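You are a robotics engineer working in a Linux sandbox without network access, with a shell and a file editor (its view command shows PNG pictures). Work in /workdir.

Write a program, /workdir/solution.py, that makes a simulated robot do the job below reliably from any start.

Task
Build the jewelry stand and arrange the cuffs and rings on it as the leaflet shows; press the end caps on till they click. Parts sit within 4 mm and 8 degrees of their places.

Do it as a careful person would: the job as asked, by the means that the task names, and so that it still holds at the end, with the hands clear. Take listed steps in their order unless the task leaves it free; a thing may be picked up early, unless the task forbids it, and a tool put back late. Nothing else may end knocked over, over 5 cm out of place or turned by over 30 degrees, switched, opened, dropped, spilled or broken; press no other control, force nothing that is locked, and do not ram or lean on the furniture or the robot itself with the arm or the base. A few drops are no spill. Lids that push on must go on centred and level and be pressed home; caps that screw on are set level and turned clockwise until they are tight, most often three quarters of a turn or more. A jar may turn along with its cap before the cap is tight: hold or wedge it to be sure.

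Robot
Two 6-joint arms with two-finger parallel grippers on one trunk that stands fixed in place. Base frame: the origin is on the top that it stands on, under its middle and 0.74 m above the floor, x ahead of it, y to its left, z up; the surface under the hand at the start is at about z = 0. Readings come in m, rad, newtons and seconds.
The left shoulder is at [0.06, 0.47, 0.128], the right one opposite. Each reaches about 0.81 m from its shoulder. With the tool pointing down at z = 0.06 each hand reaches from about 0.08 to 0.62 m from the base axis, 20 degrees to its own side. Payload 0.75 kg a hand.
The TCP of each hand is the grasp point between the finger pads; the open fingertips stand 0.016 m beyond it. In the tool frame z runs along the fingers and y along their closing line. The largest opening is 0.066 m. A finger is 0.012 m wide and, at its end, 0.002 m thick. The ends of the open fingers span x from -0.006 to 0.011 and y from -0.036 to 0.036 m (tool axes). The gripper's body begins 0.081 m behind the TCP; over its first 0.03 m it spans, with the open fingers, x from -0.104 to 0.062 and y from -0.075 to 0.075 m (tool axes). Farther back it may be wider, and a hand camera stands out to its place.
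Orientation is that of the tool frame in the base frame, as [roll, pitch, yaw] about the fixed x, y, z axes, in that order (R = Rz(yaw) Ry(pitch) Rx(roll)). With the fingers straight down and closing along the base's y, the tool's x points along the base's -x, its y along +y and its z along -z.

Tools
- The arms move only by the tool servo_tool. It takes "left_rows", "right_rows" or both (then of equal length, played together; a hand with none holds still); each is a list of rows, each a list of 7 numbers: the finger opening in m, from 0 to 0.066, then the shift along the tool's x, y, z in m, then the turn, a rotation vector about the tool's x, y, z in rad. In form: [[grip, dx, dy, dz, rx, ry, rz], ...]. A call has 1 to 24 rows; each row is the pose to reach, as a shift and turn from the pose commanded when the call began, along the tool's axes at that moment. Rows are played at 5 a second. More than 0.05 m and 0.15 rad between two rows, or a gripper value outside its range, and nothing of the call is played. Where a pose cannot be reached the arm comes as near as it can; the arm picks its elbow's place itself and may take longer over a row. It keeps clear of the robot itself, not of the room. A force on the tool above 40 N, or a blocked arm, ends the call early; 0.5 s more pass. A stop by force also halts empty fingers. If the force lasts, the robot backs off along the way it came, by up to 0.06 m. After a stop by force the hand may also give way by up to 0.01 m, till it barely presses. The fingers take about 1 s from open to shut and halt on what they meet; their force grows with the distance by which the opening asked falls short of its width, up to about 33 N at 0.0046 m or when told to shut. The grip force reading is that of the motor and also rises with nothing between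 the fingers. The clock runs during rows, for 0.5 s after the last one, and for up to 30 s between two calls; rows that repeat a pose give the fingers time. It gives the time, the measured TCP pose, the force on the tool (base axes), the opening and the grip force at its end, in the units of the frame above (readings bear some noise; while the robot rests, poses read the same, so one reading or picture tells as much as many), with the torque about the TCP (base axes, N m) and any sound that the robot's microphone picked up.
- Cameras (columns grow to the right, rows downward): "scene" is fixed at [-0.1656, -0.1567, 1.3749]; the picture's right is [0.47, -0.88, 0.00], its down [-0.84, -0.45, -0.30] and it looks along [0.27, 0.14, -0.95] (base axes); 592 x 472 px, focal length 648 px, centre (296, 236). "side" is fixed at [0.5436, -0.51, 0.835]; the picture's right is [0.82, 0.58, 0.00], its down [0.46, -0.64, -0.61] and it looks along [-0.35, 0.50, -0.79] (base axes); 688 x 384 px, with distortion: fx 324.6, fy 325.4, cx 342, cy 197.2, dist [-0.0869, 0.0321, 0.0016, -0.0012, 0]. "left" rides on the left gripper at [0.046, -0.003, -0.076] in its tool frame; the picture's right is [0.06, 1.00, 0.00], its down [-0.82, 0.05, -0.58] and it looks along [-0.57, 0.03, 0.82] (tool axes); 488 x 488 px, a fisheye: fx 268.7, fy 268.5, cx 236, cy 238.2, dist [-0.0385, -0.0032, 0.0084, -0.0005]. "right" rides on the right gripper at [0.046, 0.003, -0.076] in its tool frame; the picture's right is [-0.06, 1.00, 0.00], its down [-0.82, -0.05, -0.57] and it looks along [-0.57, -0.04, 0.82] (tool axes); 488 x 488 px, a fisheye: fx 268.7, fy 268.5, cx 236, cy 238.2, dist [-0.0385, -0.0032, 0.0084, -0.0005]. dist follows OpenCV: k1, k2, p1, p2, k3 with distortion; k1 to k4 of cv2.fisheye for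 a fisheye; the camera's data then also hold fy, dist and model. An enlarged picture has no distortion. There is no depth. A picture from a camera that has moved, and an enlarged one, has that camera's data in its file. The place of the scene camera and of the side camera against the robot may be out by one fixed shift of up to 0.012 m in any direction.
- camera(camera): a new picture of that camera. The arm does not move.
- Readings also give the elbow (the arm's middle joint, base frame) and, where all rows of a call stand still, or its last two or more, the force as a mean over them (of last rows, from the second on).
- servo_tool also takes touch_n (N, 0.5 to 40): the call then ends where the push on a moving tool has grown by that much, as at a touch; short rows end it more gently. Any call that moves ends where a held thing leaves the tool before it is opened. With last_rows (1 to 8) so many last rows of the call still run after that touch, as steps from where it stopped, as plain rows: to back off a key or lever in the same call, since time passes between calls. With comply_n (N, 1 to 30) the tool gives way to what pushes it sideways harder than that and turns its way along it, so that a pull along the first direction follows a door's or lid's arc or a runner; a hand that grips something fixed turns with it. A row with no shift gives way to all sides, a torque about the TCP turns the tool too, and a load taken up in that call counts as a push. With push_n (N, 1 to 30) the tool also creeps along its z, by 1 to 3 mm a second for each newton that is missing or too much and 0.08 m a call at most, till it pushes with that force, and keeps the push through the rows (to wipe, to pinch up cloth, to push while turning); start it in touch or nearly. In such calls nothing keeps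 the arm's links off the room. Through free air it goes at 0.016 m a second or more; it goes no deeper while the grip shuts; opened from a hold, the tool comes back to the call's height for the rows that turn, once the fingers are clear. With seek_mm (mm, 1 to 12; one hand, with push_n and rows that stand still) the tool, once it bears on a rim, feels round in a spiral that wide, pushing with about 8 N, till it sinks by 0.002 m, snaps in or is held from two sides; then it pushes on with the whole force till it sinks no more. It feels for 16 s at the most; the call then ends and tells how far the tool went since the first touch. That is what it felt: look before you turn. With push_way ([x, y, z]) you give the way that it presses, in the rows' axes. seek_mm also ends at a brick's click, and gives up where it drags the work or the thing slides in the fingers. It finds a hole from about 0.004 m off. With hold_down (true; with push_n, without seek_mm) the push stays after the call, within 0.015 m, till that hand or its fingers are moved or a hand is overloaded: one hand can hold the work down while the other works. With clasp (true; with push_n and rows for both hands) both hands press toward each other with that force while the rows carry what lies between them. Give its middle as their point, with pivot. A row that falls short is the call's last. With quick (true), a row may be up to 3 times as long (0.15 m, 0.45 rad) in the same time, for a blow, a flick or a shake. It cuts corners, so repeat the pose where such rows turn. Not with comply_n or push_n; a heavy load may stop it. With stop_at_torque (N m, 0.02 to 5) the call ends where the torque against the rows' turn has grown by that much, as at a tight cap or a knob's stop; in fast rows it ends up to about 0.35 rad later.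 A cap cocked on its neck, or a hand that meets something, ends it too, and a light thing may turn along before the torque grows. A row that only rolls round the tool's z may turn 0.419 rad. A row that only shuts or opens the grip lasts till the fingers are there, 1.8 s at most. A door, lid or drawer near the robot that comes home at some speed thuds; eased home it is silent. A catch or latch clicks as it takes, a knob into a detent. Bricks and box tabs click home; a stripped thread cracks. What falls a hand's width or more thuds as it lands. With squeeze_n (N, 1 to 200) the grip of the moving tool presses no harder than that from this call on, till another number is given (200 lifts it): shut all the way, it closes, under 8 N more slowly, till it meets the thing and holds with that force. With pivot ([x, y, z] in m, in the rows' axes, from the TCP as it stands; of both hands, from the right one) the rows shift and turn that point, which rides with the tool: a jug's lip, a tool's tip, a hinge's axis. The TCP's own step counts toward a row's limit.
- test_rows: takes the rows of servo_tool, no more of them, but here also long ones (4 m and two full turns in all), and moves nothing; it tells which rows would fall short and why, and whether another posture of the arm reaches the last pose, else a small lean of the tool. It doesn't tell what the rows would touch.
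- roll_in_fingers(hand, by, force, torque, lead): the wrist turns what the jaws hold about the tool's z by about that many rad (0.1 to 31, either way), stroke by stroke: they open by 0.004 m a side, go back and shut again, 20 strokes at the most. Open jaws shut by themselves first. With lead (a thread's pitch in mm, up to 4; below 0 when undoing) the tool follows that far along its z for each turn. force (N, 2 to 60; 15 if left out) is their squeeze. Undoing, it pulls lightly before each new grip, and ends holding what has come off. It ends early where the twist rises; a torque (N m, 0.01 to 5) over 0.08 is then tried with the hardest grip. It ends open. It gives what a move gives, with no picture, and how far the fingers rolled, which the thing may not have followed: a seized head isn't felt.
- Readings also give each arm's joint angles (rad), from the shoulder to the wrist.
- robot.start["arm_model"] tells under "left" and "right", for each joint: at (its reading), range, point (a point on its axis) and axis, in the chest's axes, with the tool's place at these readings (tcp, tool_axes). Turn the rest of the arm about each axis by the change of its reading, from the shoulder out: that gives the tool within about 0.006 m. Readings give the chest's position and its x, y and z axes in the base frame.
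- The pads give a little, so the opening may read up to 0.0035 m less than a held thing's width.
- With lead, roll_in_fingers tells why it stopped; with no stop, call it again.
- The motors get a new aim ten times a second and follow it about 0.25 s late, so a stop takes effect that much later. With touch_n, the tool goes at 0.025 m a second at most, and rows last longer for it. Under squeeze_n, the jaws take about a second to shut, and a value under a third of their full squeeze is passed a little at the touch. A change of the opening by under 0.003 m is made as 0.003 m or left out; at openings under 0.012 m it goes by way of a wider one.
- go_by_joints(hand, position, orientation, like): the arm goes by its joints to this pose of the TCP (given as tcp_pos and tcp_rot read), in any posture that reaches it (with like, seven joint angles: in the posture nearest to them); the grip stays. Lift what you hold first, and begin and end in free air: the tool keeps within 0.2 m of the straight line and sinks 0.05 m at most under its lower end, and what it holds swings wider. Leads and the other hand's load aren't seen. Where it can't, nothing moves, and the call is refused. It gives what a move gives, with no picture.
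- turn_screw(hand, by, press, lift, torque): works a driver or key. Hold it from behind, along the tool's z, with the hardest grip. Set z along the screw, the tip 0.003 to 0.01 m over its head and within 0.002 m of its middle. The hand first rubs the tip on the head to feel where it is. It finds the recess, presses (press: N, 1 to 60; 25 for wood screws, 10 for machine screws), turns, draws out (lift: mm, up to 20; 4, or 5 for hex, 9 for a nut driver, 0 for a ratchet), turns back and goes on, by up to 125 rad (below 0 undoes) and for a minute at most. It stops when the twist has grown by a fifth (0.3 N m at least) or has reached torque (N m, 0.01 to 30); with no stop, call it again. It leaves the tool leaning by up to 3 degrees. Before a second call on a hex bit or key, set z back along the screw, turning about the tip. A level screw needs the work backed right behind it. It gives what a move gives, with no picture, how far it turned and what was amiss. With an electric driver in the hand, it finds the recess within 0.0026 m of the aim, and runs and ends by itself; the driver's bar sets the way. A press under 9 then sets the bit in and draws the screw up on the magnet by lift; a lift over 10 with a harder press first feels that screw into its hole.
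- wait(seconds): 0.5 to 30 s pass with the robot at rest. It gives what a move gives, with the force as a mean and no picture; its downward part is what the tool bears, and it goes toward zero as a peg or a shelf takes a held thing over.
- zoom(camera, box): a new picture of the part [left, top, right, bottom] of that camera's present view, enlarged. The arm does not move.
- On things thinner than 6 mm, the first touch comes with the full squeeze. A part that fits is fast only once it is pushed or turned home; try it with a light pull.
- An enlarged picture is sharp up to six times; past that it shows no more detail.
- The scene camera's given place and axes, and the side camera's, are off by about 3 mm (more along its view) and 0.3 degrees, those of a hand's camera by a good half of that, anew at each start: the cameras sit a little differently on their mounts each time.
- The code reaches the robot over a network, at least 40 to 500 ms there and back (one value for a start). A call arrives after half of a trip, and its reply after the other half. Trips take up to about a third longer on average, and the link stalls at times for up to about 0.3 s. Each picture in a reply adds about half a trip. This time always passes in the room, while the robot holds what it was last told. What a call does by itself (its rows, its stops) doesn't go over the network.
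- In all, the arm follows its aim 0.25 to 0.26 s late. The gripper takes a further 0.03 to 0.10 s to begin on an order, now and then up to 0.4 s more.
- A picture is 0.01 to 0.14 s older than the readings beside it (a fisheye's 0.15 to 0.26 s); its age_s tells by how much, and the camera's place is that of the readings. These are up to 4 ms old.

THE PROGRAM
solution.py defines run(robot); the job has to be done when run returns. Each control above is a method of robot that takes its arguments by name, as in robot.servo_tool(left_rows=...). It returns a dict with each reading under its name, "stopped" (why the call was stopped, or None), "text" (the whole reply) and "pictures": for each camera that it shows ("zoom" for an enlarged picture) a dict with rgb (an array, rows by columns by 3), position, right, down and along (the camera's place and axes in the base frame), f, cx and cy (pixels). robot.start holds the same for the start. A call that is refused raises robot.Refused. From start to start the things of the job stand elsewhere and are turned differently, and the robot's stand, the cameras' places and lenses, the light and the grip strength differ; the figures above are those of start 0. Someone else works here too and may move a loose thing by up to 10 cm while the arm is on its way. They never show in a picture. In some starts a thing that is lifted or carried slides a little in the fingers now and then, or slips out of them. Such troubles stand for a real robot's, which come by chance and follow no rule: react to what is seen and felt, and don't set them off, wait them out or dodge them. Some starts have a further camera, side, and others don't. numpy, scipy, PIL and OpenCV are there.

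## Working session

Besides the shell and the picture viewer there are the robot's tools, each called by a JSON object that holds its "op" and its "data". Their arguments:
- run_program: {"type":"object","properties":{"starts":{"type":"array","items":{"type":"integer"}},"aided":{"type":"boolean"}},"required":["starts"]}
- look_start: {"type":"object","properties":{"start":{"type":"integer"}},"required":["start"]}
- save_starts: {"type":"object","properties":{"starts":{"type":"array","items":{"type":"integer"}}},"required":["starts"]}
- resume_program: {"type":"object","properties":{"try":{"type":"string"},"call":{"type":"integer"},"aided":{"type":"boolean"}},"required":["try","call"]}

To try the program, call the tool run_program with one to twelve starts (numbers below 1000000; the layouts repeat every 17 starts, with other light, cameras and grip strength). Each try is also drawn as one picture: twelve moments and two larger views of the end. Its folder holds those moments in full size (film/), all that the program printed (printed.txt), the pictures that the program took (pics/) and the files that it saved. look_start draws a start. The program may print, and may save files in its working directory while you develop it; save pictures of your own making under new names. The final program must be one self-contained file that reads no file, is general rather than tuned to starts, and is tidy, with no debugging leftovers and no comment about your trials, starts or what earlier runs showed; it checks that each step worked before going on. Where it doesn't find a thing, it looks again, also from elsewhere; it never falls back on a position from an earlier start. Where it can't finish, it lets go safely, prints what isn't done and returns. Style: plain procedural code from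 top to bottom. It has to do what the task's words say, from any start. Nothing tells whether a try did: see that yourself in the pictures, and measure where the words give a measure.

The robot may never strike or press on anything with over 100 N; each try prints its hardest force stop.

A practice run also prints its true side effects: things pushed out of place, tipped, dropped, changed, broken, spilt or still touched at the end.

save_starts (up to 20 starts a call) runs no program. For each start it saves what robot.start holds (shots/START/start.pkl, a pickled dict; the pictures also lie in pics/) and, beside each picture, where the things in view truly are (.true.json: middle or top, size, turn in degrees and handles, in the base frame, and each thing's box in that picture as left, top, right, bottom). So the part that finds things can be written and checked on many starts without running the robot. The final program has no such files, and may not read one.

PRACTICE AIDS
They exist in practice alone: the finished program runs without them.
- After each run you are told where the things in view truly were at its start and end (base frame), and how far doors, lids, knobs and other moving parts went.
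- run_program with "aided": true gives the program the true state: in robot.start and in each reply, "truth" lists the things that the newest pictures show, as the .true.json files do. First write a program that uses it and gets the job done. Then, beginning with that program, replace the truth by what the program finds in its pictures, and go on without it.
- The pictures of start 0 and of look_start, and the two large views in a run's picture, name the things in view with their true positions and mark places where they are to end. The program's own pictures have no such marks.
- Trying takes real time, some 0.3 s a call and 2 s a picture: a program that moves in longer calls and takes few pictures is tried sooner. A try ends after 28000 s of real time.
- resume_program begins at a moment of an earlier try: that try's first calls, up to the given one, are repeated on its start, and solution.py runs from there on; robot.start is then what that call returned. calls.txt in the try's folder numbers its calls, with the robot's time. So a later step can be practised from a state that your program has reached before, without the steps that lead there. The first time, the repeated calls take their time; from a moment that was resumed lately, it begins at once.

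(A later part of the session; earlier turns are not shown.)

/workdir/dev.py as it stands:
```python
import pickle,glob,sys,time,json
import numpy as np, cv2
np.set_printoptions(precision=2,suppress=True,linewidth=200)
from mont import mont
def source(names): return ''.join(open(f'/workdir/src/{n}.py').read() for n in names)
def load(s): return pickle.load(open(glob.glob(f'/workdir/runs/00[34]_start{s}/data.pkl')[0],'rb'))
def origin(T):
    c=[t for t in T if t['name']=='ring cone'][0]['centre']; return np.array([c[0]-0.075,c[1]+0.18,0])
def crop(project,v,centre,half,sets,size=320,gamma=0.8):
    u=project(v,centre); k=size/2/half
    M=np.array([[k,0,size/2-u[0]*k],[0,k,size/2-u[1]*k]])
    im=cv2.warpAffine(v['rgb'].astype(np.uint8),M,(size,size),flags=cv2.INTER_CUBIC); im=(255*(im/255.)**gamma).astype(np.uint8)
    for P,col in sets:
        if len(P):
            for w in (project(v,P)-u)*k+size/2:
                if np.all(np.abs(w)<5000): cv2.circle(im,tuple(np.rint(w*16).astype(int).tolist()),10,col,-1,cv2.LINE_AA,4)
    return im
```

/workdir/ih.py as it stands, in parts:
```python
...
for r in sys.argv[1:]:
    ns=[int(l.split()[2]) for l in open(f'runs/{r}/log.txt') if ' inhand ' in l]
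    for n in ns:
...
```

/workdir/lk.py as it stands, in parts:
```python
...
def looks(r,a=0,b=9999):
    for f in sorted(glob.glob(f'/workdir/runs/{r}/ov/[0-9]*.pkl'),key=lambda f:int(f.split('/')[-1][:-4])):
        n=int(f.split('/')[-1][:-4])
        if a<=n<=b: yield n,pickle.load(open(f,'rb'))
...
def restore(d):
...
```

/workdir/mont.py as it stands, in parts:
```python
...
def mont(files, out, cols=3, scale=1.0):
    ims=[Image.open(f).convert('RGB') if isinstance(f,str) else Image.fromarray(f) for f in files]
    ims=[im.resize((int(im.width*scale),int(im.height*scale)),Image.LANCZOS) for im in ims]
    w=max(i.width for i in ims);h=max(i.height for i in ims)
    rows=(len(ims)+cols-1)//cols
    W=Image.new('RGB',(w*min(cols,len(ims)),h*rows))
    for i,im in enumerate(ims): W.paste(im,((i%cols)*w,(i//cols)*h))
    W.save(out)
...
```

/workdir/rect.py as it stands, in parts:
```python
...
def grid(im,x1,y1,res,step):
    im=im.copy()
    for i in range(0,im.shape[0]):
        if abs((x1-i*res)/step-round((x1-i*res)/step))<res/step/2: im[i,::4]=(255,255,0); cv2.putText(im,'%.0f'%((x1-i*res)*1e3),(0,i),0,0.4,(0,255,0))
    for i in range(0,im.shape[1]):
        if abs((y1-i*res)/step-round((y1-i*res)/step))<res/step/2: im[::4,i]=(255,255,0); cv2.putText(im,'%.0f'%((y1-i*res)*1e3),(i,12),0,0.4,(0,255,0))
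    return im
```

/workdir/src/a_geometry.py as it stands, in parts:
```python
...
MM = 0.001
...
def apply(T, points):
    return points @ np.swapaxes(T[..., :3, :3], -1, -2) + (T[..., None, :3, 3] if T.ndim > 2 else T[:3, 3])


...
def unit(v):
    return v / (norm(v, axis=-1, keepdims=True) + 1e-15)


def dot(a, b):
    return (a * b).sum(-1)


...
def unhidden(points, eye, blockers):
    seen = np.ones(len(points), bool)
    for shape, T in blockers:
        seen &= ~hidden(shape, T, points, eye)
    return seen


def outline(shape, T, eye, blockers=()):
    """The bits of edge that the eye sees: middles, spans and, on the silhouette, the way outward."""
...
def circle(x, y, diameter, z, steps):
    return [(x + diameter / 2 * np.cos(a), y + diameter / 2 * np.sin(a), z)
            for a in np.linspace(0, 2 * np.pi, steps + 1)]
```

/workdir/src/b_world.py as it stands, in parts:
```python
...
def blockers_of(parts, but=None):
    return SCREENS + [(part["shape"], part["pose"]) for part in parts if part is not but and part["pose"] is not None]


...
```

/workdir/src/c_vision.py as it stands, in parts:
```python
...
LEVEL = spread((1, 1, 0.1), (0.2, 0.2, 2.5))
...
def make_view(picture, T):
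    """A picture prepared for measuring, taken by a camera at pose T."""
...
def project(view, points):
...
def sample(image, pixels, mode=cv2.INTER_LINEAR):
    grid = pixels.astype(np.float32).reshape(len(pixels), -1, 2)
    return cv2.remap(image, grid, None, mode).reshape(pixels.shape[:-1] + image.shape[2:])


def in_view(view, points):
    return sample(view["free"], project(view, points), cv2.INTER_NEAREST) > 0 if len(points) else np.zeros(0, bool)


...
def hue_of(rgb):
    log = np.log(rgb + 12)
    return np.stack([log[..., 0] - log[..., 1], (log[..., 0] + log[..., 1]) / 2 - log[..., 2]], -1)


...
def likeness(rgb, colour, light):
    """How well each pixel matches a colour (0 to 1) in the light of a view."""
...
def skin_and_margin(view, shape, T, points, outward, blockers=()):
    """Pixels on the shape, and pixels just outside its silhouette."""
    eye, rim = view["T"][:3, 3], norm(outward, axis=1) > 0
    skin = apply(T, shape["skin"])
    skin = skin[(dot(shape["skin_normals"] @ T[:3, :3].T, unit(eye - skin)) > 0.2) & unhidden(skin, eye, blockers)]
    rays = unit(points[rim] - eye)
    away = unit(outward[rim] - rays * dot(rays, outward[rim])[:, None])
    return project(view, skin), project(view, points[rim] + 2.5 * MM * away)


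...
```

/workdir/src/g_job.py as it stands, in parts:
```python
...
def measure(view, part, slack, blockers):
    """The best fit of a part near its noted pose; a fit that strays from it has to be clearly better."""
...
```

```bash
cd /workdir; grep -a "found\|ring" runs/030_start1062/log.txt | cut -c1-200 | head -60; cat sv.py; cat wb3.py; cat lk.py
```

```text
4    found velvet bar [-15.1 244.9  24.9][ 0. -1. 90.] m0.51 err[-0.1 -0.1 -0.1] tilt 1/0
4    found pink dish [-196.7   -1.3   19. ][  1. -19.  -1.] m0.47 err[-0.7 -0.3 -2. ] tilt 19/21
4    found teal cuff [-151.8 -205.8   28.1][  0.  -0. 145.] m0.57 err[ 0.2  0.2 -0.9] tilt 0/0
4    found green ring [-130.2 -139.6   13.5][-1.  0.  0.] m0.35 err[-0.2 -0.6 -0.5] tilt 1/0
4    found red ring [-163.2 -319.6   13.5][-0.  0. -0.] m0.63 err[-0.2 -0.6 -0.5] tilt 0/0
4    found walnut upright [-270.2  186.2    7.8][  53.   89. -121.] m0.63 err[-0.2  0.2 -0.2] tilt 89/90
4    found walnut upright [-131.8  123.2   63.8][ -0.   0. 108.] m0.39 err[ 0.2  0.2 -0.2] tilt 0/0
4    found walnut cone [  75. -235.   47.][ 0.  0. -0.] m0.40 err[ 0. -0.  0.] tilt 0/0
4    found walnut cone [  75.  -179.9   47. ][0. 0. 0.] m0.36 err[-0.   0.1 -0. ] tilt 0/0
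4    found gold cuff [  94.2 -353.5   28.1][ 0. -0. 15.] m0.60 err[ 0.2 -0.5 -0.9] tilt 0/0
4    found gold cap [-163.9  310.2   16. ][  0.  -1. 101.] m0.57 err[ 0.1  0.2 -0. ] tilt 1/0
4    found gold cap [-64.  159.3  16. ][ -0.  -0. 152.] m0.54 err[-0.   0.3 -0. ] tilt 1/0
4    found gold ring [-143.3  -65.3   13.5][-0.  0.  0.] m0.45 err[-56.3  90.7  -0.5] tilt 0/0
4    found black cuff [ -87.4 -391.9   23.2][12.  0. 64.] m0.47 err[-0.6 -0.3 -0.9] tilt 12/13
4    found silver cuff [ -67.  -317.7   28.2][  0.   0. 171.] m0.45 err[ 0.  -0.7 -0.8] tilt 0/0
4    found silver ring [ -87.1 -156.7   13.5][-1. -0. -0.] m0.42 err[ 55.9 -91.7  -0.5] tilt 1/0
868 PLAN 585 gold ring right cost 2.5 direct w22 tilts 0 0 5.8s
882   sight 589 gold ring 0.69/0.65 moved [ 0.2 -0.4  0.   0.1  0.  -0. ] [-143.1  -65.7   13.6][-0.  0. -0.] err[-56.1  90.3  -0.4] tilt 0/0
885   sight 592 gold ring 0.58/0.55 0.60/0.57 0.58/0.54 moved [ 0.  -0.1  0.   0.1  0.  -0.1] [-143.   -65.9   13.6][-0.  0. -0.] err[-56.   90.1  -0.4] tilt 0/0
931   sight 628 gold ring 0.70/0.65 moved [ 0.4 -0.2  0.   0.  -0.   0. ] [-41.4 -25.5  33.5][   0.   -0. -120.] err[ 45.6 130.5  19.5] tilt 0/0
931 PUT gold ring seated [-41.4 -25.5  33.5][   0.   -0. -120.]
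931 PLAN 628 silver ring right cost 2.4 direct w22 tilts 1 0 6.1s
945   sight 632 silver ring 0.72/0.62 moved [-0.1  0.6 -0.1  0.  -0.  -0.1] [ -87.2 -156.1   13.4][-1. -0. -0.] err[ -46.2 -131.1  -20.6] tilt 1/0
950   sight 636 silver ring 0.71/0.66 moved [ 0.   0.2  0.1 -0.1 -0.1 -0.1] [ -87.2 -155.8   13.5][-1. -0. -0.] err[ -46.2 -130.8  -20.5] tilt 1/0
988   sight 667 silver ring 0.76/0.72 moved [ 0.2  0.4  0.1 -0.1 -0.  -0.1] [-42.  -79.6  33.6][-0.  0. 45.] err[ -1.  -54.6  -0.4] tilt 0/0
988 PUT silver ring seated [-42.  -79.6  33.6][-0.  0. 45.]
988 PLAN 667 red ring right cost 2.3 direct w22 tilts 0 0 4.3s
999   sight 670 red ring 0.85/0.78 moved [ 0.1  0.1  0.1  0.  -0.   0. ] [-163.1 -319.5   13.6][-0.  0. -0.] err[-0.1 -0.5 -0.4] tilt 0/0
1002   sight 673 red ring 0.81/0.79 moved [ 0.   0.   0.2 -0.  -0.   0.1] [-163.1 -319.4   13.8][-0.  0. -0.] err[-0.1 -0.4 -0.2] tilt 0/0
1037   sight 701 red ring 0.74/0.69 moved [ 0.2 -0.1  0.  -0.   0.   0.2] [-41.7 -25.3  42.5][  0.  -0. -75.] err[ 0.3 -0.3 -0.5] tilt 0/0
1037 PUT red ring seated [-41.7 -25.3  42.5][  0.  -0. -75.]
1037 PLAN 701 green ring right cost 2.0 direct w22 tilts 1 0 6.1s
1050   sight 704 green ring 0.77/0.74 moved [ 0.1  0.1  0.1  0.1 -0.   0.1] [-130.1 -139.6   13.5][-1.  0.  0.] err[-0.1 -0.6 -0.5] tilt 1/0
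1052   sight 707 green ring 0.72/0.68 moved [-0.  -0.1  0.1  0.2 -0.   0.1] [-130.2 -139.7   13.6][-0.  0.  0.] err[-0.2 -0.7 -0.4] tilt 0/0
1094   sight 741 green ring 0.75/0.73 moved [0.1 0.2 0.1 0.  0.  0.1] [-41.7 -79.2  42.6][-0. -0. 60.] err[ 0.3 -0.2 -0.4] tilt 0/0
1094 PUT green ring seated [-41.7 -79.2  42.6][-0. -0. 60.]
1223   inspect gold ring True 0.71/0.44/5 0.00/0.00/0 0.61/0.44/5 0.49/0.34/4 0.81/0.74/5 0.00/0.00/0 0.70/0.61/1 0.63/0.42/5 [ 0.8 -0.3 -0. ] err[ 0.8 53.7 -0.5] tilt 0/0
1223   inspect silver ring True 0.86/0.75/5 0.00/0.00/0 0.00/0.00/0 0.86/0.75/5 0.72/0.64/4 0.87/0.74/2 0.75/0.60/5 0.84/0.82/3 [0.  0.3 0. ] err[ -1.  -54.7  -0.5] tilt 0/0
1223   inspect red ring True 0.66/0.61/7 0.63/0.24/2 0.64/0.62/7 0.67/0.65/7 0.70/0.63/7 0.68/0.38/2 0.65/0.59/7 0.74/0.69/7 [ 0.4 -0.   0. ] err[ 0.4 -0.  -0.5] tilt 0/0
1223   inspect green ring True 0.71/0.68/6 0.00/0.00/0 0.00/0.00/0 0.74/0.72/6 0.64/0.57/6 0.68/0.30/1 0.67/0.64/7 0.69/0.67/7 [ 0.1 -0.   0.2] err[ 0.1 -1.  -0.3] tilt 0/0
1463   inspect gold ring True 0.63/0.36/4 0.58/0.24/1 0.58/0.48/4 0.55/0.39/3 0.79/0.68/5 0.80/0.71/1 0.68/0.42/3 0.68/0.54/5 [ 0.7 -0.3  0. ] err[ 0.7 53.7 -0.5] tilt 0/0
1463   inspect silver ring True 0.82/0.72/4 0.00/0.00/0 0.00/0.00/0 0.83/0.73/3 0.60/0.55/4 0.78/0.48/2 0.69/0.49/4 0.80/0.69/4 [ 0.4  0.5 -0. ] err[ -0.6 -54.5  -0.5] tilt 0/0
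1463   inspect red ring True 0.68/0.66/6 0.62/0.27/2 0.66/0.63/7 0.66/0.65/7 0.71/0.64/7 0.69/0.47/2 0.67/0.60/7 0.74/0.71/7 [0.5 0.  0. ] err[ 0.5  0.  -0.5] tilt 0/0
1463   inspect green ring True 0.73/0.69/6 0.00/0.00/0 0.00/0.00/0 0.68/0.67/6 0.65/0.60/6 0.72/0.44/1 0.65/0.61/7 0.69/0.67/7 [-0.3  0.3  0.1] err[-0.3 -0.7 -0.4] tilt 0/0

from tp import *
r,n=sys.argv[1:3]
w=pickle.load(open(f'runs/{r}/view{n}.pkl','rb'))
v=make_view(dict(rgb=w['rgb'],f=w['f'][0],cx=w['centre'][0]+.5,cy=w['centre'][1]+.5),w['T'])
v['free']=np.unpackbits(w['free'])[:w['rgb'][...,0].size].reshape(w['rgb'].shape[:2])
cell=fake(-w['base'][:3,3])
for p,T in zip(cell['parts'],w['known']): p['pose']=T; p['fallen']=T is None
new=[p for p in cell['parts'] if p['pose'] is None]
search(v,cell['parts'],0.22); print(v['light'])
for p in new: print(p['name'],p.get('merit'),None if p['pose'] is None else ((p['pose'][:3,3]-w['base'][:3,3]).round(3),p['pose'][2,:3].round(2)))
ims=[crop(project,v,p['pose'][:3,3],max(30,p['shape']['radius']*1.3/pixel_size(v,p['pose'][:3,3])),[(outline(p['shape'],p['pose'],v['T'][:3,3])[0],(0,255,0))],400) for p in new if p['pose'] is not None]
if ims: mont(ims,'v/sv.png',3)
cv2.imwrite('v/sv_all.png',(v['rgb']*(.5+.5*v['free'][...,None]))[...,::-1])
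for p in new:
    if p['pose'] is None: continue
    x=refit(v,p,p['pose'],LYING,SCREENS); pts,_,o=outline(p['shape'],x['pose'],v['T'][:3,3]); sk,mg=skin_and_margin(v,p['shape'],x['pose'],pts,o); c=sample(v['rgb'],sk)
    print({k:round(float(x[k]),2) for k in('support','weakest','length','merit')},likeness(c,p['colour'],v['light']).mean(),np.median(hue_of(c),0),np.median(c.mean(1))/v['light'][0],in_view(v,pts).mean())
from tp import *
np.set_printoptions(precision=2,suppress=True,linewidth=200)
def hue(rgb):
    log=np.log(rgb+12); return np.stack([log[...,0]-log[...,1],(log[...,0]+log[...,1])/2-log[...,2]],-1)
def like(rgb,colour,level,off):
    path, width, (low, high) = COLOURS[colour]; h=hue(rgb)-off; squares=[]
    for a, b in zip(np.float32(path[:-1]), np.float32(path[1:])):
        share = np.clip((h - a) @ (b - a) / ((b - a) @ (b - a)), 0, 1)
        squares.append(((h - a - share[..., None] * (b - a)) ** 2).sum(-1))
    bright = rgb.mean(-1) / level + 0.01
    o = np.log(np.clip(bright, low, high) / bright) / 0.2
    match = np.exp(-0.5 * (np.min(squares, 0) / width ** 2 + o ** 2))
    return (np.maximum(match, 0.6 * (rgb[..., 1] > 240)) if colour in ("gold", "silver") else match).mean()
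S=[(r,mat,lvl,[(k.split()[0],x[4]) for k,x in row.items()]) for r,mat,tab,lvl,row in pickle.load(open('v/wb.pkl','rb'))]
H=[(r,mat,lvl,row) for r,hand,mat,tab,lvl,row,*_ in pickle.load(open('v/wb2.pkl','rb')) if mat is not None]
for name,D in(('scene',S),('hand',H)):
    M=np.array([d[1] for d in D]); print(name,len(D),np.percentile(M,[1,10,50,90,99],axis=0).tolist())
    for c in COLOURS:
        s=''
        for k in(0,.5,.75,1):
            L=[like(px,c,lvl,k*(mat-[-.07,-.18])) for r,mat,lvl,row in D for cc,px in row if cc==c]
            s+='  k%.2f %s'%(k,np.percentile(L,[2,10,50]))
        hs=np.array([np.median(hue(px),0)-.75*(mat-[-.07,-.18]) for r,mat,lvl,row in D for cc,px in row if cc==c])
        print('  %-7s'%c,s,np.percentile(hs,[3,50,97],axis=0).round(2).tolist())
from tp import *
def looks(r,a=0,b=9999):
    for f in sorted(glob.glob(f'/workdir/runs/{r}/ov/[0-9]*.pkl'),key=lambda f:int(f.split('/')[-1][:-4])):
        n=int(f.split('/')[-1][:-4])
        if a<=n<=b: yield n,pickle.load(open(f,'rb'))
_c={}
def restore(d):
    if 'c' not in _c: _c['c']=fake(d["O"])
    cell=_c['c']; rgb=cv2.imdecode(d['png'],1)
    v=make_view(dict(rgb=rgb,f=d['f'][0],fy=d['f'][1],cx=d['centre'][0]+.5,cy=d['centre'][1]+.5,model='fisheye',dist=d['fisheye']),d['T'])
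    v.update(free=np.unpackbits(d['free'])[:rgb[...,0].size].reshape(rgb.shape[:2]),doubt=d['doubt'],tool=d['tool']); held=None
    for p,(n,T) in zip(cell['parts'],d['parts']):
        p['pose']=T; p['seat']=None
        if T is not None:
            for s in cell['seats']:
                if s['name']==n and norm((s['pose']-T)[:3,3])<0.007: p['seat']=s; s['part']=p
        elif d['held'] and d['held'][0]==n and held is None: held=p; p['in hand']=d['held'][1]
    t=d['truth']; return cell,v,held,(t['things'] if isinstance(t,dict) else t)
```

```bash
cd /workdir; cat tp.py; cat > /tmp/a.py <<'E'
import sys; sys.path.insert(0,'/workdir')
from lk import *
w=pickle.load(open('runs/030_start1062/view013.pkl','rb'))
v=make_view(dict(rgb=w['rgb'],f=w['f'][0],cx=w['centre'][0]+.5,cy=w['centre'][1]+.5),w['T'])
ims=[crop(project,v,np.array(p)*MM,30,[],400) for p in ((-143.3,-65.3,13.5),(-87.1,-156.7,13.5))]
for n,d in looks('030_start1062',589,636):
    if n in(589,592,632,636):
        cell,v,held,t=restore(d); p=np.array((-143.3,-65.3,13.5) if n<600 else (-87.1,-156.7,13.5))*MM
        ims.append(crop(project,v,p,50,[],400)); print(v['light'])
mont(ims,'/tmp/m.png',2)
E
python3 /tmp/a.py
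```

```text
from dev import *
import re
exec(source(['a_geometry','b_world','c_vision','d_arm','e_plan','f_look','g_job']))
def fake(O):
    global go_by_joints
    go_by_joints=lambda arm,q:arm.update(q=q,command=q,adrift=False,opening=0.066)
    class R: start=load(0)['start'] if 'start' in load(0) else pickle.load(open('/workdir/shots/0/start.pkl','rb'))
    cell=set_up(R); place_robot(cell,pose(-O))
    for arm in cell['arms']: go_by_joints(arm,parking(arm))
    return cell
def err(p,truth,O):
    T=p['pose']; c=apply(T,np.array([0,0,0.004*(p['kind']=='cuff')]))
    cand=[t for t in truth if p['kind'] in t['name'].replace('earring','').replace('ring cone','cone') and (p['kind'] not in('cuff','ring') or p['colour'] in t['name'])]
    t=min(cand,key=lambda t:norm(np.array(t['centre'])-O-c)); return (c-np.array(t['centre'])+O)*1e3,t
def getview(a):
    if a.isdigit():
        s=int(a); d=load(s); O=origin(d['truth']); cell=fake(O)
        v=stitch(d['scene'],[t for t in d['tiles'] if t],pickle.load(open('ba.pkl','rb'))[1][s])
    else:
        s=int(a.split('start')[1])%17; d=load(s); O=origin(d['truth']); cell=fake(O)
        w=pickle.load(open(sorted(glob.glob(f'runs/{a}/view*.pkl'))[0],'rb'))
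        v=make_view(dict(rgb=w['rgb'],f=w['f'][0],cx=w['centre'][0]+.5,cy=w['centre'][1]+.5),w['T'])
    keep_to_work_area(cell,v); return s,d,O,cell,v
if __name__=='__main__':
  ims=[]
  for a in sys.argv[1:]:
    s,d,O,cell,v=getview(a); t0=time.time(); parts=cell['parts']
    search(v,parts,0.22); line=[]
    for p in parts:
        if p['pose'] is None: line.append(p['name']+' NONE'); continue
        T=p['pose']; e,t=err(p,d['truth'],O); tilt=np.degrees(np.arccos(np.clip(T[2,2],-1,1)))
        if norm(e)>2.5 or (p['kind']!='bar' and min(abs(tilt-t['tilt']),abs(180-tilt-t['tilt'])+99*(p['kind']!='ring'))>5) or p['merit']<0.3:
            line.append('\n    %s m%.2f e%s tilt %.0f/%d'%(p['name'],p['merit'],e.round(1),tilt,t['tilt']))
            ims.append(crop(project,v,T[:3,3],max(30,p['shape']['radius']*1.3/pixel_size(v,T[:3,3])),[(outline(p['shape'],T,v['T'][:3,3])[0],(0,255,0))],240))
    print(a,'%.0fs'%(time.time()-t0),'min %.2f'%min(p.get('merit',0) for p in parts),*line,flush=True)
    if a.isdigit(): pickle.dump((O,[p['pose'] for p in parts]),open(f'v/found{s}.pkl','wb'))
  if ims: mont(ims[:24],'v/m%s.png'%sys.argv[1],6)
(np.float64(74.4927514117697), array([0.06, 0.09], dtype=float32))
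(np.float64(68.5), array([0.06, 0.1 ], dtype=float32))
(np.float64(77.66666412353516), array([0.06, 0.09], dtype=float32))
(np.float64(73.66666412353516), array([0.06, 0.1 ], dtype=float32))
```

View /tmp/m.png

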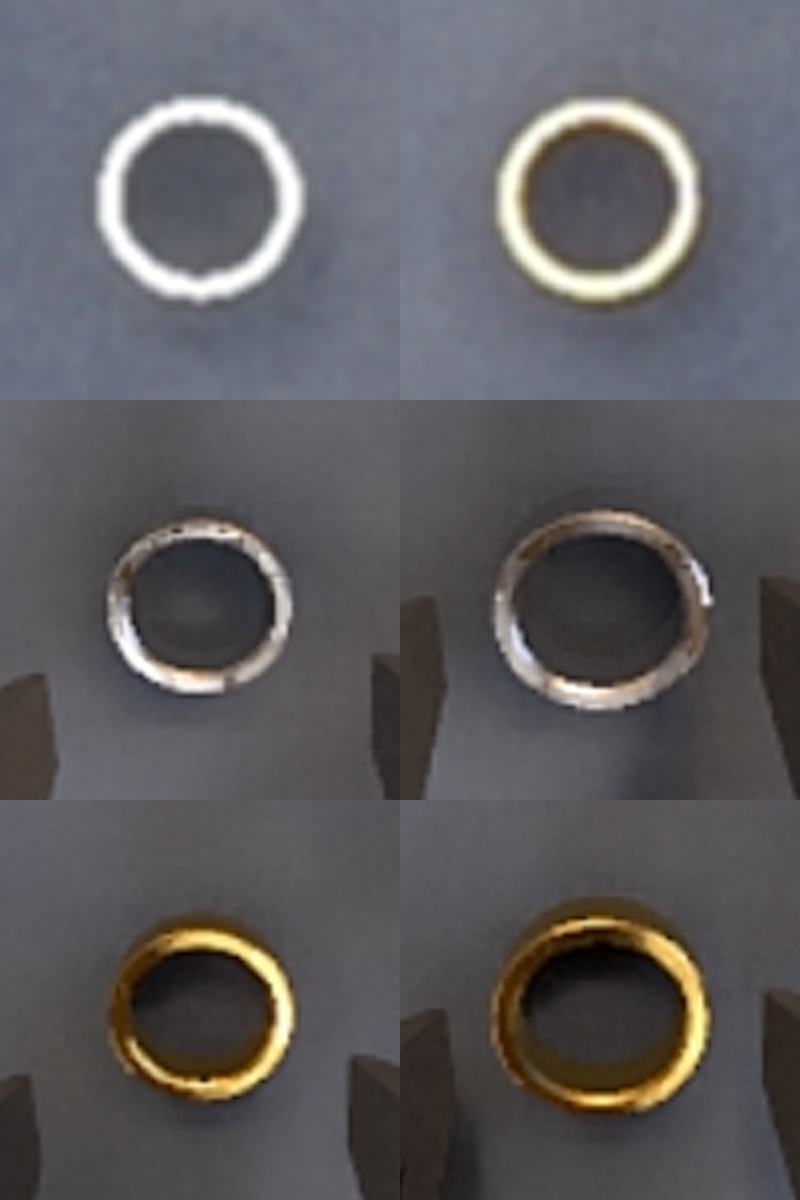

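```bash
cd /workdir; export OMP_NUM_THREADS=1 OPENBLAS_NUM_THREADS=1; ls runs | tr '\n' ' '; cat > cc.py <<'E'
from lk import *
out=[]
for r in sorted(glob.glob('/workdir/runs/0[23]*')):
    r=r.split('/')[-1]
    try: L=[l.split() for l in open(f'runs/{r}/log.txt',errors='ignore')]
    except: continue
    for w in L:
        if len(w)>4 and w[1]=='sight' and w[4] in('ring','cuff') and 'None' not in w:
            n=int(w[2])
            try: d=pickle.load(open(f'runs/{r}/ov/%03d.pkl'%n,'rb')); cell,v,held,t=restore(d)
            except Exception as e: continue
            if not t: continue
            p=[p for p in cell['parts'] if p['name']==w[3]+' '+w[4]][0]
            if p['pose'] is None: continue
            b=blockers_of(cell['parts'],p); x=measure(v,p,LEVEL,b)
            if not x['found']: continue
            tt=min([k for k in t if w[4] in k['name'].replace('earring','').replace('ring cone','')],key=lambda k:norm(np.array(k['centre'])-d['O']-x['pose'][:3,3]))
            pts,_,o=outline(p['shape'],x['pose'],v['T'][:3,3],b); sk,mg=skin_and_margin(v,p['shape'],x['pose'],pts,o,b)
            sk=sk[sample(v['free'],sk,cv2.INTER_NEAREST)>0]
            out.append((r,n,w[4],tt['name'].split()[0],p['seat'] is not None,sample(v['rgb'],sk),v['light']))
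pickle.dump(out,open('v/cc.pkl','wb')); print(len(out))
E
time python3 cc.py
```

```text
002_start0 003_start0 003_start1 003_start2 003_start3 003_start4 003_start5 003_start6 003_start7 003_start8 004_start10 004_start11 004_start12 004_start13 004_start14 004_start15 004_start16 004_start9 005_start0 005_start4 005_start8 006_start1 007_start1 007_start3 007_start6 008_start1 008_start3 009_start1 010_start0 010_start6 011_start0 012_start0 013_start0 014_start0 014_start4 014_start6 015_start0 015_start4 015_start6 016_start0 017_start0 018_start0 019_start0 020_start1021 020_start1023 020_start1029 021_start1020 021_start1022 021_start1029 021_start1032 022_start1022 022_start1025 022_start1028 022_start1032 023_start1024 023_start1026 023_start1027 023_start1032 024_start1030 024_start1031 024_start1033 024_start1034 025_start1030 026_start1030 027_start1022 027_start1025 027_start1035 027_start1036 028_start1022 028_start1025 028_start1035 028_start1036 029_start1037 029_start1038 029_start1042 029_start1045 029_start1047 029_start1049 029_start1050 029_start1052 030_start1054 030_start1055 030_start1056 030_start1057 030_start1058 030_start1059 030_start1060 030_start1061 030_start1062 030_start1063 030_start1064 030_start1065 1046
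real	1m15.342s
user	1m10.927s
sys	0m3.004s
```

```bash
cd /workdir; cat > cc2.py <<'E'
from tp import *
import matplotlib; matplotlib.use('Agg'); import matplotlib.pyplot as plt
D=pickle.load(open('v/cc.pkl','rb')); fig,ax=plt.subplots(2,2,figsize=(15,13))
col=dict(gold='orange',silver='gray',black='k',teal='c',red='r',green='g')
for r,n,k,c,seat,px,(lvl,cast) in D:
    h=np.median(hue_of(px),0)-cast; i=int(k=='cuff')
    ax[0,i].plot(*h,'x' if seat else '.',color=col[c]); ax[1,i].plot(np.log(np.percentile(px.mean(1),50)/lvl),np.log(np.percentile(px.mean(1),85)/lvl),'x' if seat else '.',color=col[c])
for a in ax.flat: a.grid()
plt.tight_layout(); plt.savefig('/tmp/m.png',dpi=80)
E
python3 cc2.py 2>&1 | tail -3
```

```text
    import matplotlib; matplotlib.use('Agg'); import matplotlib.pyplot as plt
    ^^^^^^^^^^^^^^^^^
ModuleNotFoundError: No module named 'matplotlib'
```

```bash
cd /workdir; cat > cc2.py <<'E'
from tp import *
D=pickle.load(open('v/cc.pkl','rb')); im=np.full((1200,1400,3),255,np.uint8)
col=dict(gold=(0,160,255),silver=(150,150,150),black=(0,0,0),teal=(200,200,0),red=(0,0,255),green=(0,180,0))
for i in (0,1):
    for g in np.arange(-1.5,1.6,.5):
        for j in (0,1):
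            cv2.line(im,(int(350+700*i+200*g),600*j),(int(350+700*i+200*g),600*j+599),(220,220,220) if g else (120,120,120)); cv2.line(im,(700*i,int(330+600*j-180*g)),(700*i+699,int(330+600*j-180*g)),(220,220,220) if g else (120,120,120))
for r,n,k,c,seat,px,(lvl,cast) in D:
    h=np.median(hue_of(px),0)-cast; i=int(k=='cuff')
    for j,(x,y) in enumerate((h,np.log(np.percentile(px.mean(1),[50,85])/lvl))):
        cv2.circle(im,(int(350+700*i+200*x),int(330+600*j-180*y)),3,col[c],1 if seat else -1)
cv2.imwrite('/tmp/m.png',im)
E
python3 cc2.py 2>&1 | tail -3
```

```text
(no output)
```

View /tmp/m.png

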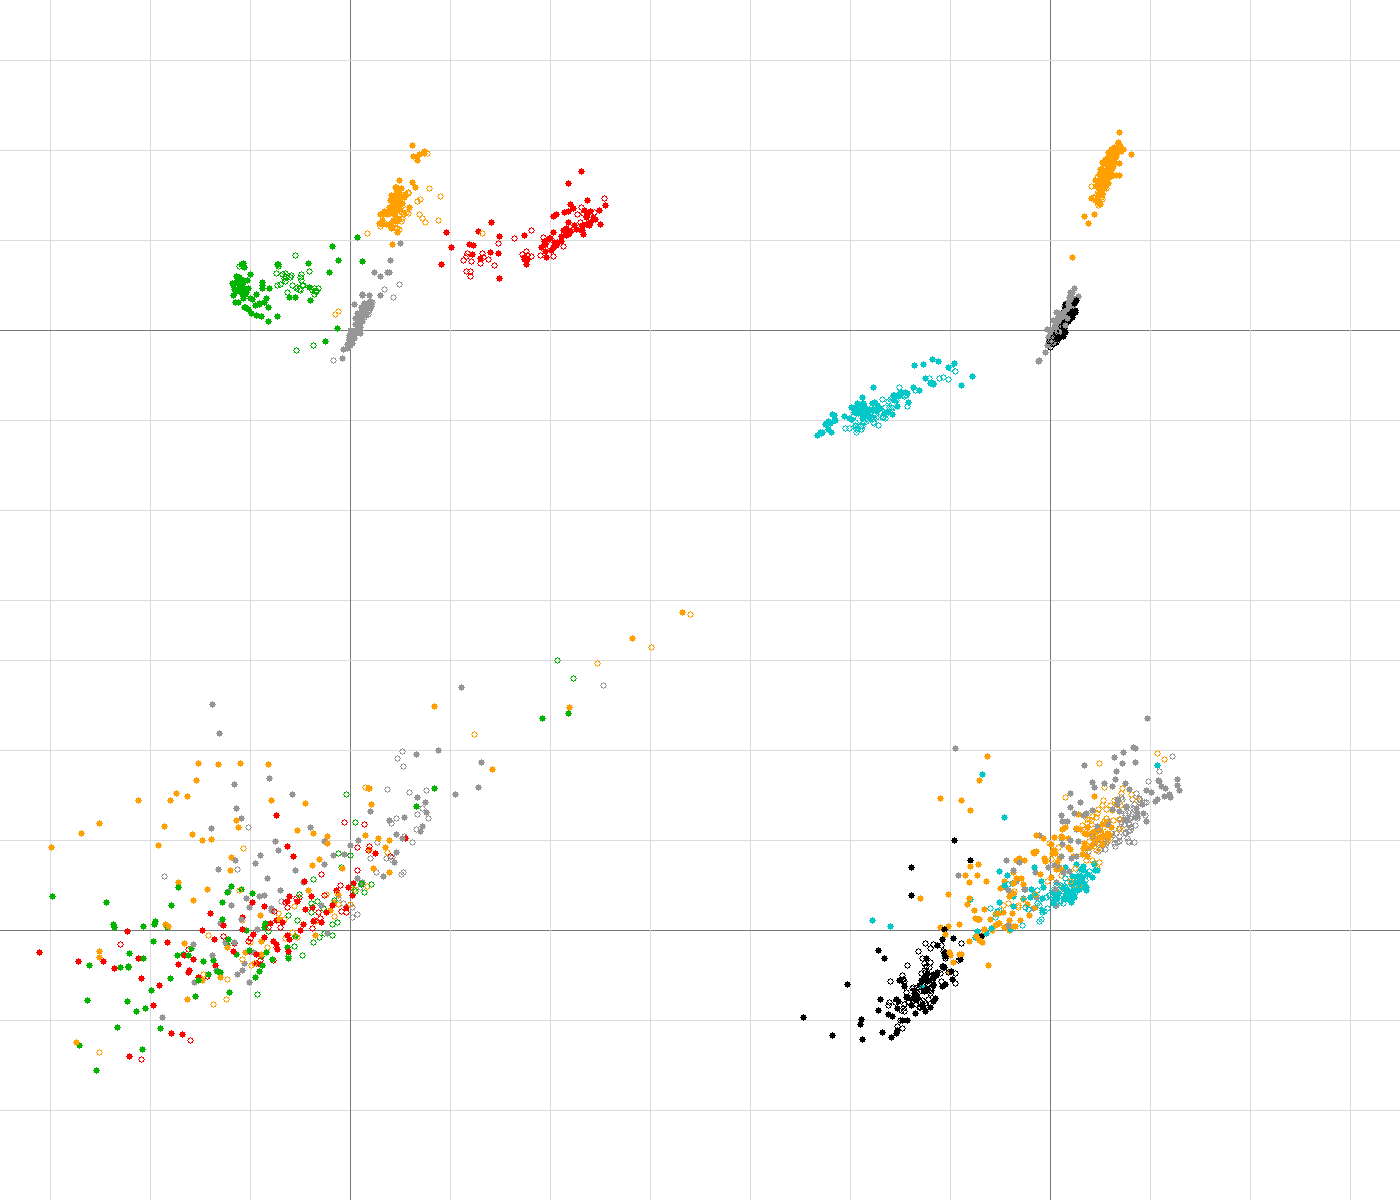

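```bash
cd /workdir; cat > cc3.py <<'E'
from lk import *
np.set_printoptions(precision=2,suppress=True,linewidth=200)
D=pickle.load(open('v/cc.pkl','rb')); S=dict(ring=['gold','silver','red','green'],cuff=['gold','silver','black','teal']); ims=[]
M={}
for r,n,k,c,seat,px,light in D:
    px=px[px[:,1]<240] if (px[:,1]<240).any() else px
    L={x:likeness(px,x,light).mean() for x in S[k]}; o=max((x for x in L if x!=c),key=L.get)
    if not seat: M.setdefault((k,c),[]).append([L[x] for x in S[k]])
    if L[o]>0.7*L[c] and not seat:
        print(r,n,k,c,seat,len(px),np.array(list(L.values())),np.median(hue_of(px),0)-light[1])
        d=pickle.load(open(f'runs/{r}/ov/%03d.pkl'%n,'rb')); cell,v,held,t=restore(d); p=[p for p in cell['parts'] if p['name']==c+' '+k][0]
        ims.append(crop(project,v,p['pose'][:3,3],50 if k=='ring' else 110,[],250))
for k,v in M.items(): print(k,len(v),np.percentile(v,[1,50,99],axis=0).round(2).tolist())
mont(ims[:30],'/tmp/m.png',6)
E
python3 cc3.py 2>&1 | tail -60
```

```text
021_start1020 742 ring green False 64 [0.38 0.   0.   0.04] [-0.06  0.38]
021_start1020 745 ring green False 70 [0.38 0.   0.   0.03] [0.06 0.38]
021_start1029 710 ring silver False 62 [0.36 0.34 0.01 0.01] [0.12 0.32]
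023_start1027 417 cuff silver False 63 [0.01 0.58 0.43 0.01] [ 0.06 -0.01]
023_start1027 814 ring green False 17 [0.   0.5  0.   0.15] [-0.06  0.01]
024_start1033 688 ring silver False 66 [0.14 0.15 0.01 0.02] [0.1  0.19]
028_start1035 447 cuff black False 58 [0.11 0.45 0.49 0.01] [0.08 0.12]
029_start1049 795 ring green False 51 [0.23 0.   0.   0.15] [-0.21  0.37]
029_start1049 798 ring green False 62 [0.38 0.   0.   0.19] [-0.1   0.32]
030_start1054 814 ring green False 60 [0.3  0.   0.   0.04] [-0.09  0.46]
030_start1054 817 ring green False 68 [0.44 0.   0.   0.03] [0.04 0.52]
030_start1063 543 cuff silver False 26 [0.02 0.46 0.47 0.  ] [0.02 0.01]
('cuff', 'gold') 123 [[0.6, 0.0, 0.0, 0.0], [0.81, 0.0, 0.0, 0.0], [0.9, 0.06, 0.06, 0.0]]
('cuff', 'silver') 89 [[0.0, 0.41, 0.0, 0.0], [0.04, 0.8, 0.09, 0.01], [0.14, 0.96, 0.44, 0.05]]
('cuff', 'black') 68 [[0.0, 0.05, 0.51, 0.0], [0.01, 0.23, 0.79, 0.0], [0.1, 0.41, 0.9, 0.02]]
('cuff', 'teal') 77 [[0.0, 0.0, 0.0, 0.53], [0.0, 0.0, 0.0, 0.9], [0.01, 0.03, 0.0, 0.99]]
('ring', 'gold') 68 [[0.41, 0.0, 0.0, 0.0], [0.75, 0.0, 0.0, 0.0], [0.94, 0.02, 0.01, 0.0]]
('ring', 'silver') 72 [[0.0, 0.15, 0.0, 0.0], [0.03, 0.47, 0.0, 0.04], [0.34, 0.94, 0.03, 0.08]]
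('ring', 'red') 68 [[0.0, 0.0, 0.21, 0.0], [0.0, 0.0, 0.7, 0.0], [0.01, 0.05, 0.85, 0.0]]
('ring', 'green') 68 [[0.0, 0.0, 0.0, 0.03], [0.0, 0.0, 0.0, 0.64], [0.4, 0.32, 0.0, 0.87]]
```

View /tmp/m.png

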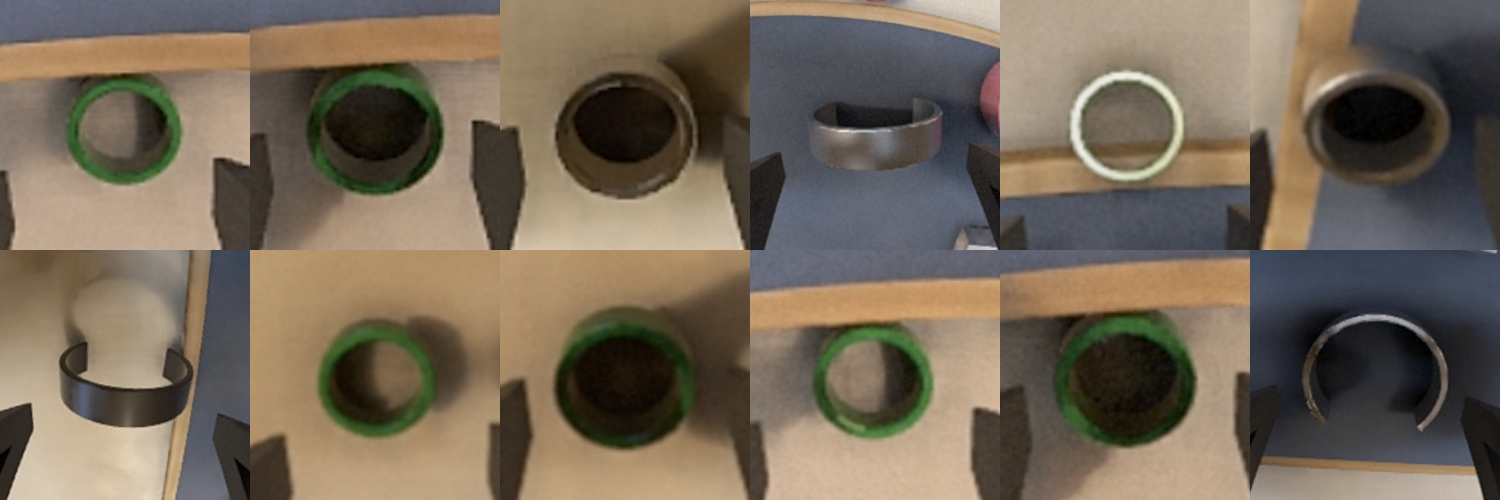

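```bash
cd /workdir; export OMP_NUM_THREADS=1 OPENBLAS_NUM_THREADS=1; cat > cc.py <<'E'
from lk import *
out=[]
for r in sorted(glob.glob('/workdir/runs/0[23]*')):
    r=r.split('/')[-1]
    try: L=[l.split() for l in open(f'runs/{r}/log.txt',errors='ignore')]
    except: continue
    k=0
    for w in L:
        if len(w)>4 and w[1]=='PLAN': k=0
        if len(w)>4 and w[1]=='sight' and w[4] in('ring','cuff') and 'None' not in w:
            n=int(w[2]); k+=1
            if k>2: continue
            try: d=pickle.load(open(f'runs/{r}/ov/%03d.pkl'%n,'rb')); cell,v,held,t=restore(d)
            except Exception as e: continue
            if not t: continue
            p=[p for p in cell['parts'] if p['name']==w[3]+' '+w[4]][0]
            if p['pose'] is None: continue
            b=blockers_of(cell['parts'],p); x=measure(v,p,LEVEL,b)
            if not x['found']: continue
            tt=min([k for k in t if w[4] in k['name'].replace('earring','').replace('ring cone','')],key=lambda k:norm(np.array(k['centre'])-d['O']-x['pose'][:3,3]))
            T=x['pose']; sh=p['shape']; eye=v['T'][:3,3]
            sk=apply(T,sh['skin']); N=sh['skin_normals']@T[:3,:3].T
            ok=(dot(N,unit(eye-sk))>0.2)&unhidden(sk,eye,b+[(sh,T)])&in_view(v,sk)
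            out.append((r,n,w[4],tt['name'].split()[0],k,sample(v['rgb'],project(v,sk[ok])),N[ok,2],v['light']))
pickle.dump(out,open('v/cc.pkl','wb')); print(len(out))
E
python3 cc.py; cat > cc3.py <<'E'
from lk import *
np.set_printoptions(precision=2,suppress=True,linewidth=200)
D=pickle.load(open('v/cc.pkl','rb')); S=dict(ring=['gold','silver','red','green'],cuff=['gold','silver','black','teal']); ims=[]
M={}
for r,n,k,c,no,px,nz,light in D:
    ok=(px[:,1]<200)&(nz>0.3)
    L={x:likeness(px,x,light)[ok].sum()/(ok.sum()+2) for x in S[k]}; o=max((x for x in L if x!=c),key=L.get)
    M.setdefault((k,c),[]).append([L[x] for x in S[k]])
    if L[o]>0.5*L[c] or L[c]<.15:
        print(r,n,k,c,no,ok.sum(),np.array(list(L.values())))
for k,v in M.items(): print(k,len(v),np.percentile(v,[1,50,99],axis=0).round(2).tolist())
E
python3 cc3.py
```

```text
704
020_start1023 522 cuff black 1 38 [0.01 0.37 0.72 0.  ]
020_start1023 525 cuff black 2 38 [0.01 0.36 0.63 0.  ]
021_start1020 742 ring green 1 17 [0.   0.   0.   0.09]
021_start1020 745 ring green 2 17 [0.   0.   0.   0.09]
021_start1029 710 ring silver 2 17 [0.33 0.35 0.   0.  ]
023_start1024 650 ring silver 2 17 [0.16 0.27 0.01 0.  ]
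023_start1027 417 cuff silver 2 44 [0.02 0.56 0.43 0.  ]
023_start1027 814 ring green 1 6 [0.01 0.37 0.   0.11]
023_start1032 653 cuff black 1 40 [0.02 0.41 0.7  0.  ]
024_start1033 467 cuff black 1 39 [0.   0.35 0.52 0.02]
024_start1033 470 cuff black 2 38 [0.01 0.33 0.58 0.02]
024_start1033 688 ring silver 2 17 [0.22 0.21 0.01 0.  ]
028_start1022 486 cuff black 1 40 [0.01 0.37 0.68 0.  ]
028_start1022 489 cuff black 2 38 [0.02 0.33 0.64 0.  ]
028_start1035 447 cuff black 2 46 [0.07 0.46 0.52 0.01]
028_start1035 905 cuff black 2 43 [0.04 0.39 0.68 0.  ]
028_start1035 959 cuff black 2 43 [0.04 0.35 0.71 0.  ]
028_start1036 679 ring silver 1 44 [0.07 0.05 0.01 0.04]
028_start1036 684 ring silver 2 40 [0.03 0.04 0.   0.05]
029_start1042 737 ring silver 2 17 [0.27 0.38 0.   0.04]
029_start1049 482 cuff black 1 40 [0.04 0.46 0.62 0.  ]
029_start1049 485 cuff black 2 38 [0.03 0.44 0.63 0.  ]
029_start1050 387 cuff black 1 37 [0.01 0.35 0.56 0.01]
029_start1050 390 cuff black 2 38 [0.01 0.36 0.57 0.01]
029_start1052 497 cuff black 2 46 [0.07 0.32 0.52 0.01]
030_start1054 814 ring green 1 17 [0.   0.   0.   0.09]
030_start1054 817 ring green 2 17 [0.05 0.   0.   0.08]
030_start1056 535 cuff black 1 40 [0.02 0.33 0.63 0.  ]
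030_start1056 538 cuff black 2 38 [0.01 0.38 0.63 0.  ]
030_start1056 866 ring red 1 17 [0.   0.   0.12 0.  ]
030_start1057 554 cuff black 1 40 [0.   0.42 0.66 0.  ]
030_start1057 557 cuff black 2 38 [0.   0.44 0.6  0.01]
030_start1060 2007 cuff black 1 40 [0.05 0.3  0.51 0.  ]
030_start1061 489 cuff silver 2 45 [0.01 0.61 0.39 0.  ]
030_start1063 600 cuff black 1 40 [0.02 0.32 0.62 0.01]
030_start1063 839 ring silver 1 14 [0.   0.04 0.   0.1 ]
('cuff', 'gold') 132 [[0.63, 0.0, 0.0, 0.0], [0.81, 0.0, 0.0, 0.0], [0.88, 0.02, 0.01, 0.0]]
('cuff', 'silver') 100 [[0.0, 0.52, 0.0, 0.0], [0.03, 0.82, 0.06, 0.0], [0.13, 0.91, 0.39, 0.03]]
('cuff', 'black') 102 [[0.0, 0.07, 0.52, 0.0], [0.01, 0.24, 0.73, 0.01], [0.07, 0.46, 0.86, 0.02]]
('cuff', 'teal') 94 [[0.0, 0.0, 0.0, 0.52], [0.0, 0.0, 0.0, 0.86], [0.0, 0.02, 0.0, 0.94]]
('ring', 'gold') 68 [[0.43, 0.0, 0.0, 0.0], [0.79, 0.0, 0.0, 0.0], [0.87, 0.0, 0.01, 0.0]]
('ring', 'silver') 72 [[0.0, 0.04, 0.0, 0.0], [0.04, 0.65, 0.0, 0.02], [0.29, 0.89, 0.04, 0.09]]
('ring', 'red') 68 [[0.0, 0.0, 0.18, 0.0], [0.0, 0.0, 0.55, 0.0], [0.0, 0.02, 0.83, 0.0]]
('ring', 'green') 68 [[0.0, 0.0, 0.0, 0.08], [0.0, 0.0, 0.0, 0.52], [0.1, 0.22, 0.0, 0.81]]
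```

```bash
cd /workdir; cat > cc2.py <<'E'
from tp import *
D=pickle.load(open('v/cc.pkl','rb')); im=np.full((1200,1400,3),255,np.uint8)
col=dict(gold=(0,160,255),silver=(150,150,150),black=(0,0,0),teal=(200,200,0),red=(0,0,255),green=(0,180,0))
for i in (0,1):
    for g in np.arange(-1.5,1.6,.5):
        for j in (0,1):
            cv2.line(im,(int(350+700*i+200*g),600*j),(int(350+700*i+200*g),600*j+599),(220,220,220) if g else (120,120,120)); cv2.line(im,(700*i,int(330+600*j-180*g)),(700*i+699,int(330+600*j-180*g)),(220,220,220) if g else (120,120,120))
for r,n,k,c,no,px,nz,(lvl,cast) in D:
    ok=(px[:,1]<200)&(nz>0.3); px=px[ok]
    h=np.median(hue_of(px),0)-cast; i=int(k=='cuff')
    for j,(x,y) in enumerate((h,np.log(np.percentile(px.mean(1),[25,50])/lvl))):
        cv2.circle(im,(int(350+700*i+200*x),int(330+600*j-180*y)),3,col[c],1 if no==1 else -1)
cv2.imwrite('/tmp/m.png',im)
E
python3 cc2.py 2>&1 | tail -3
```

```text
(no output)
```

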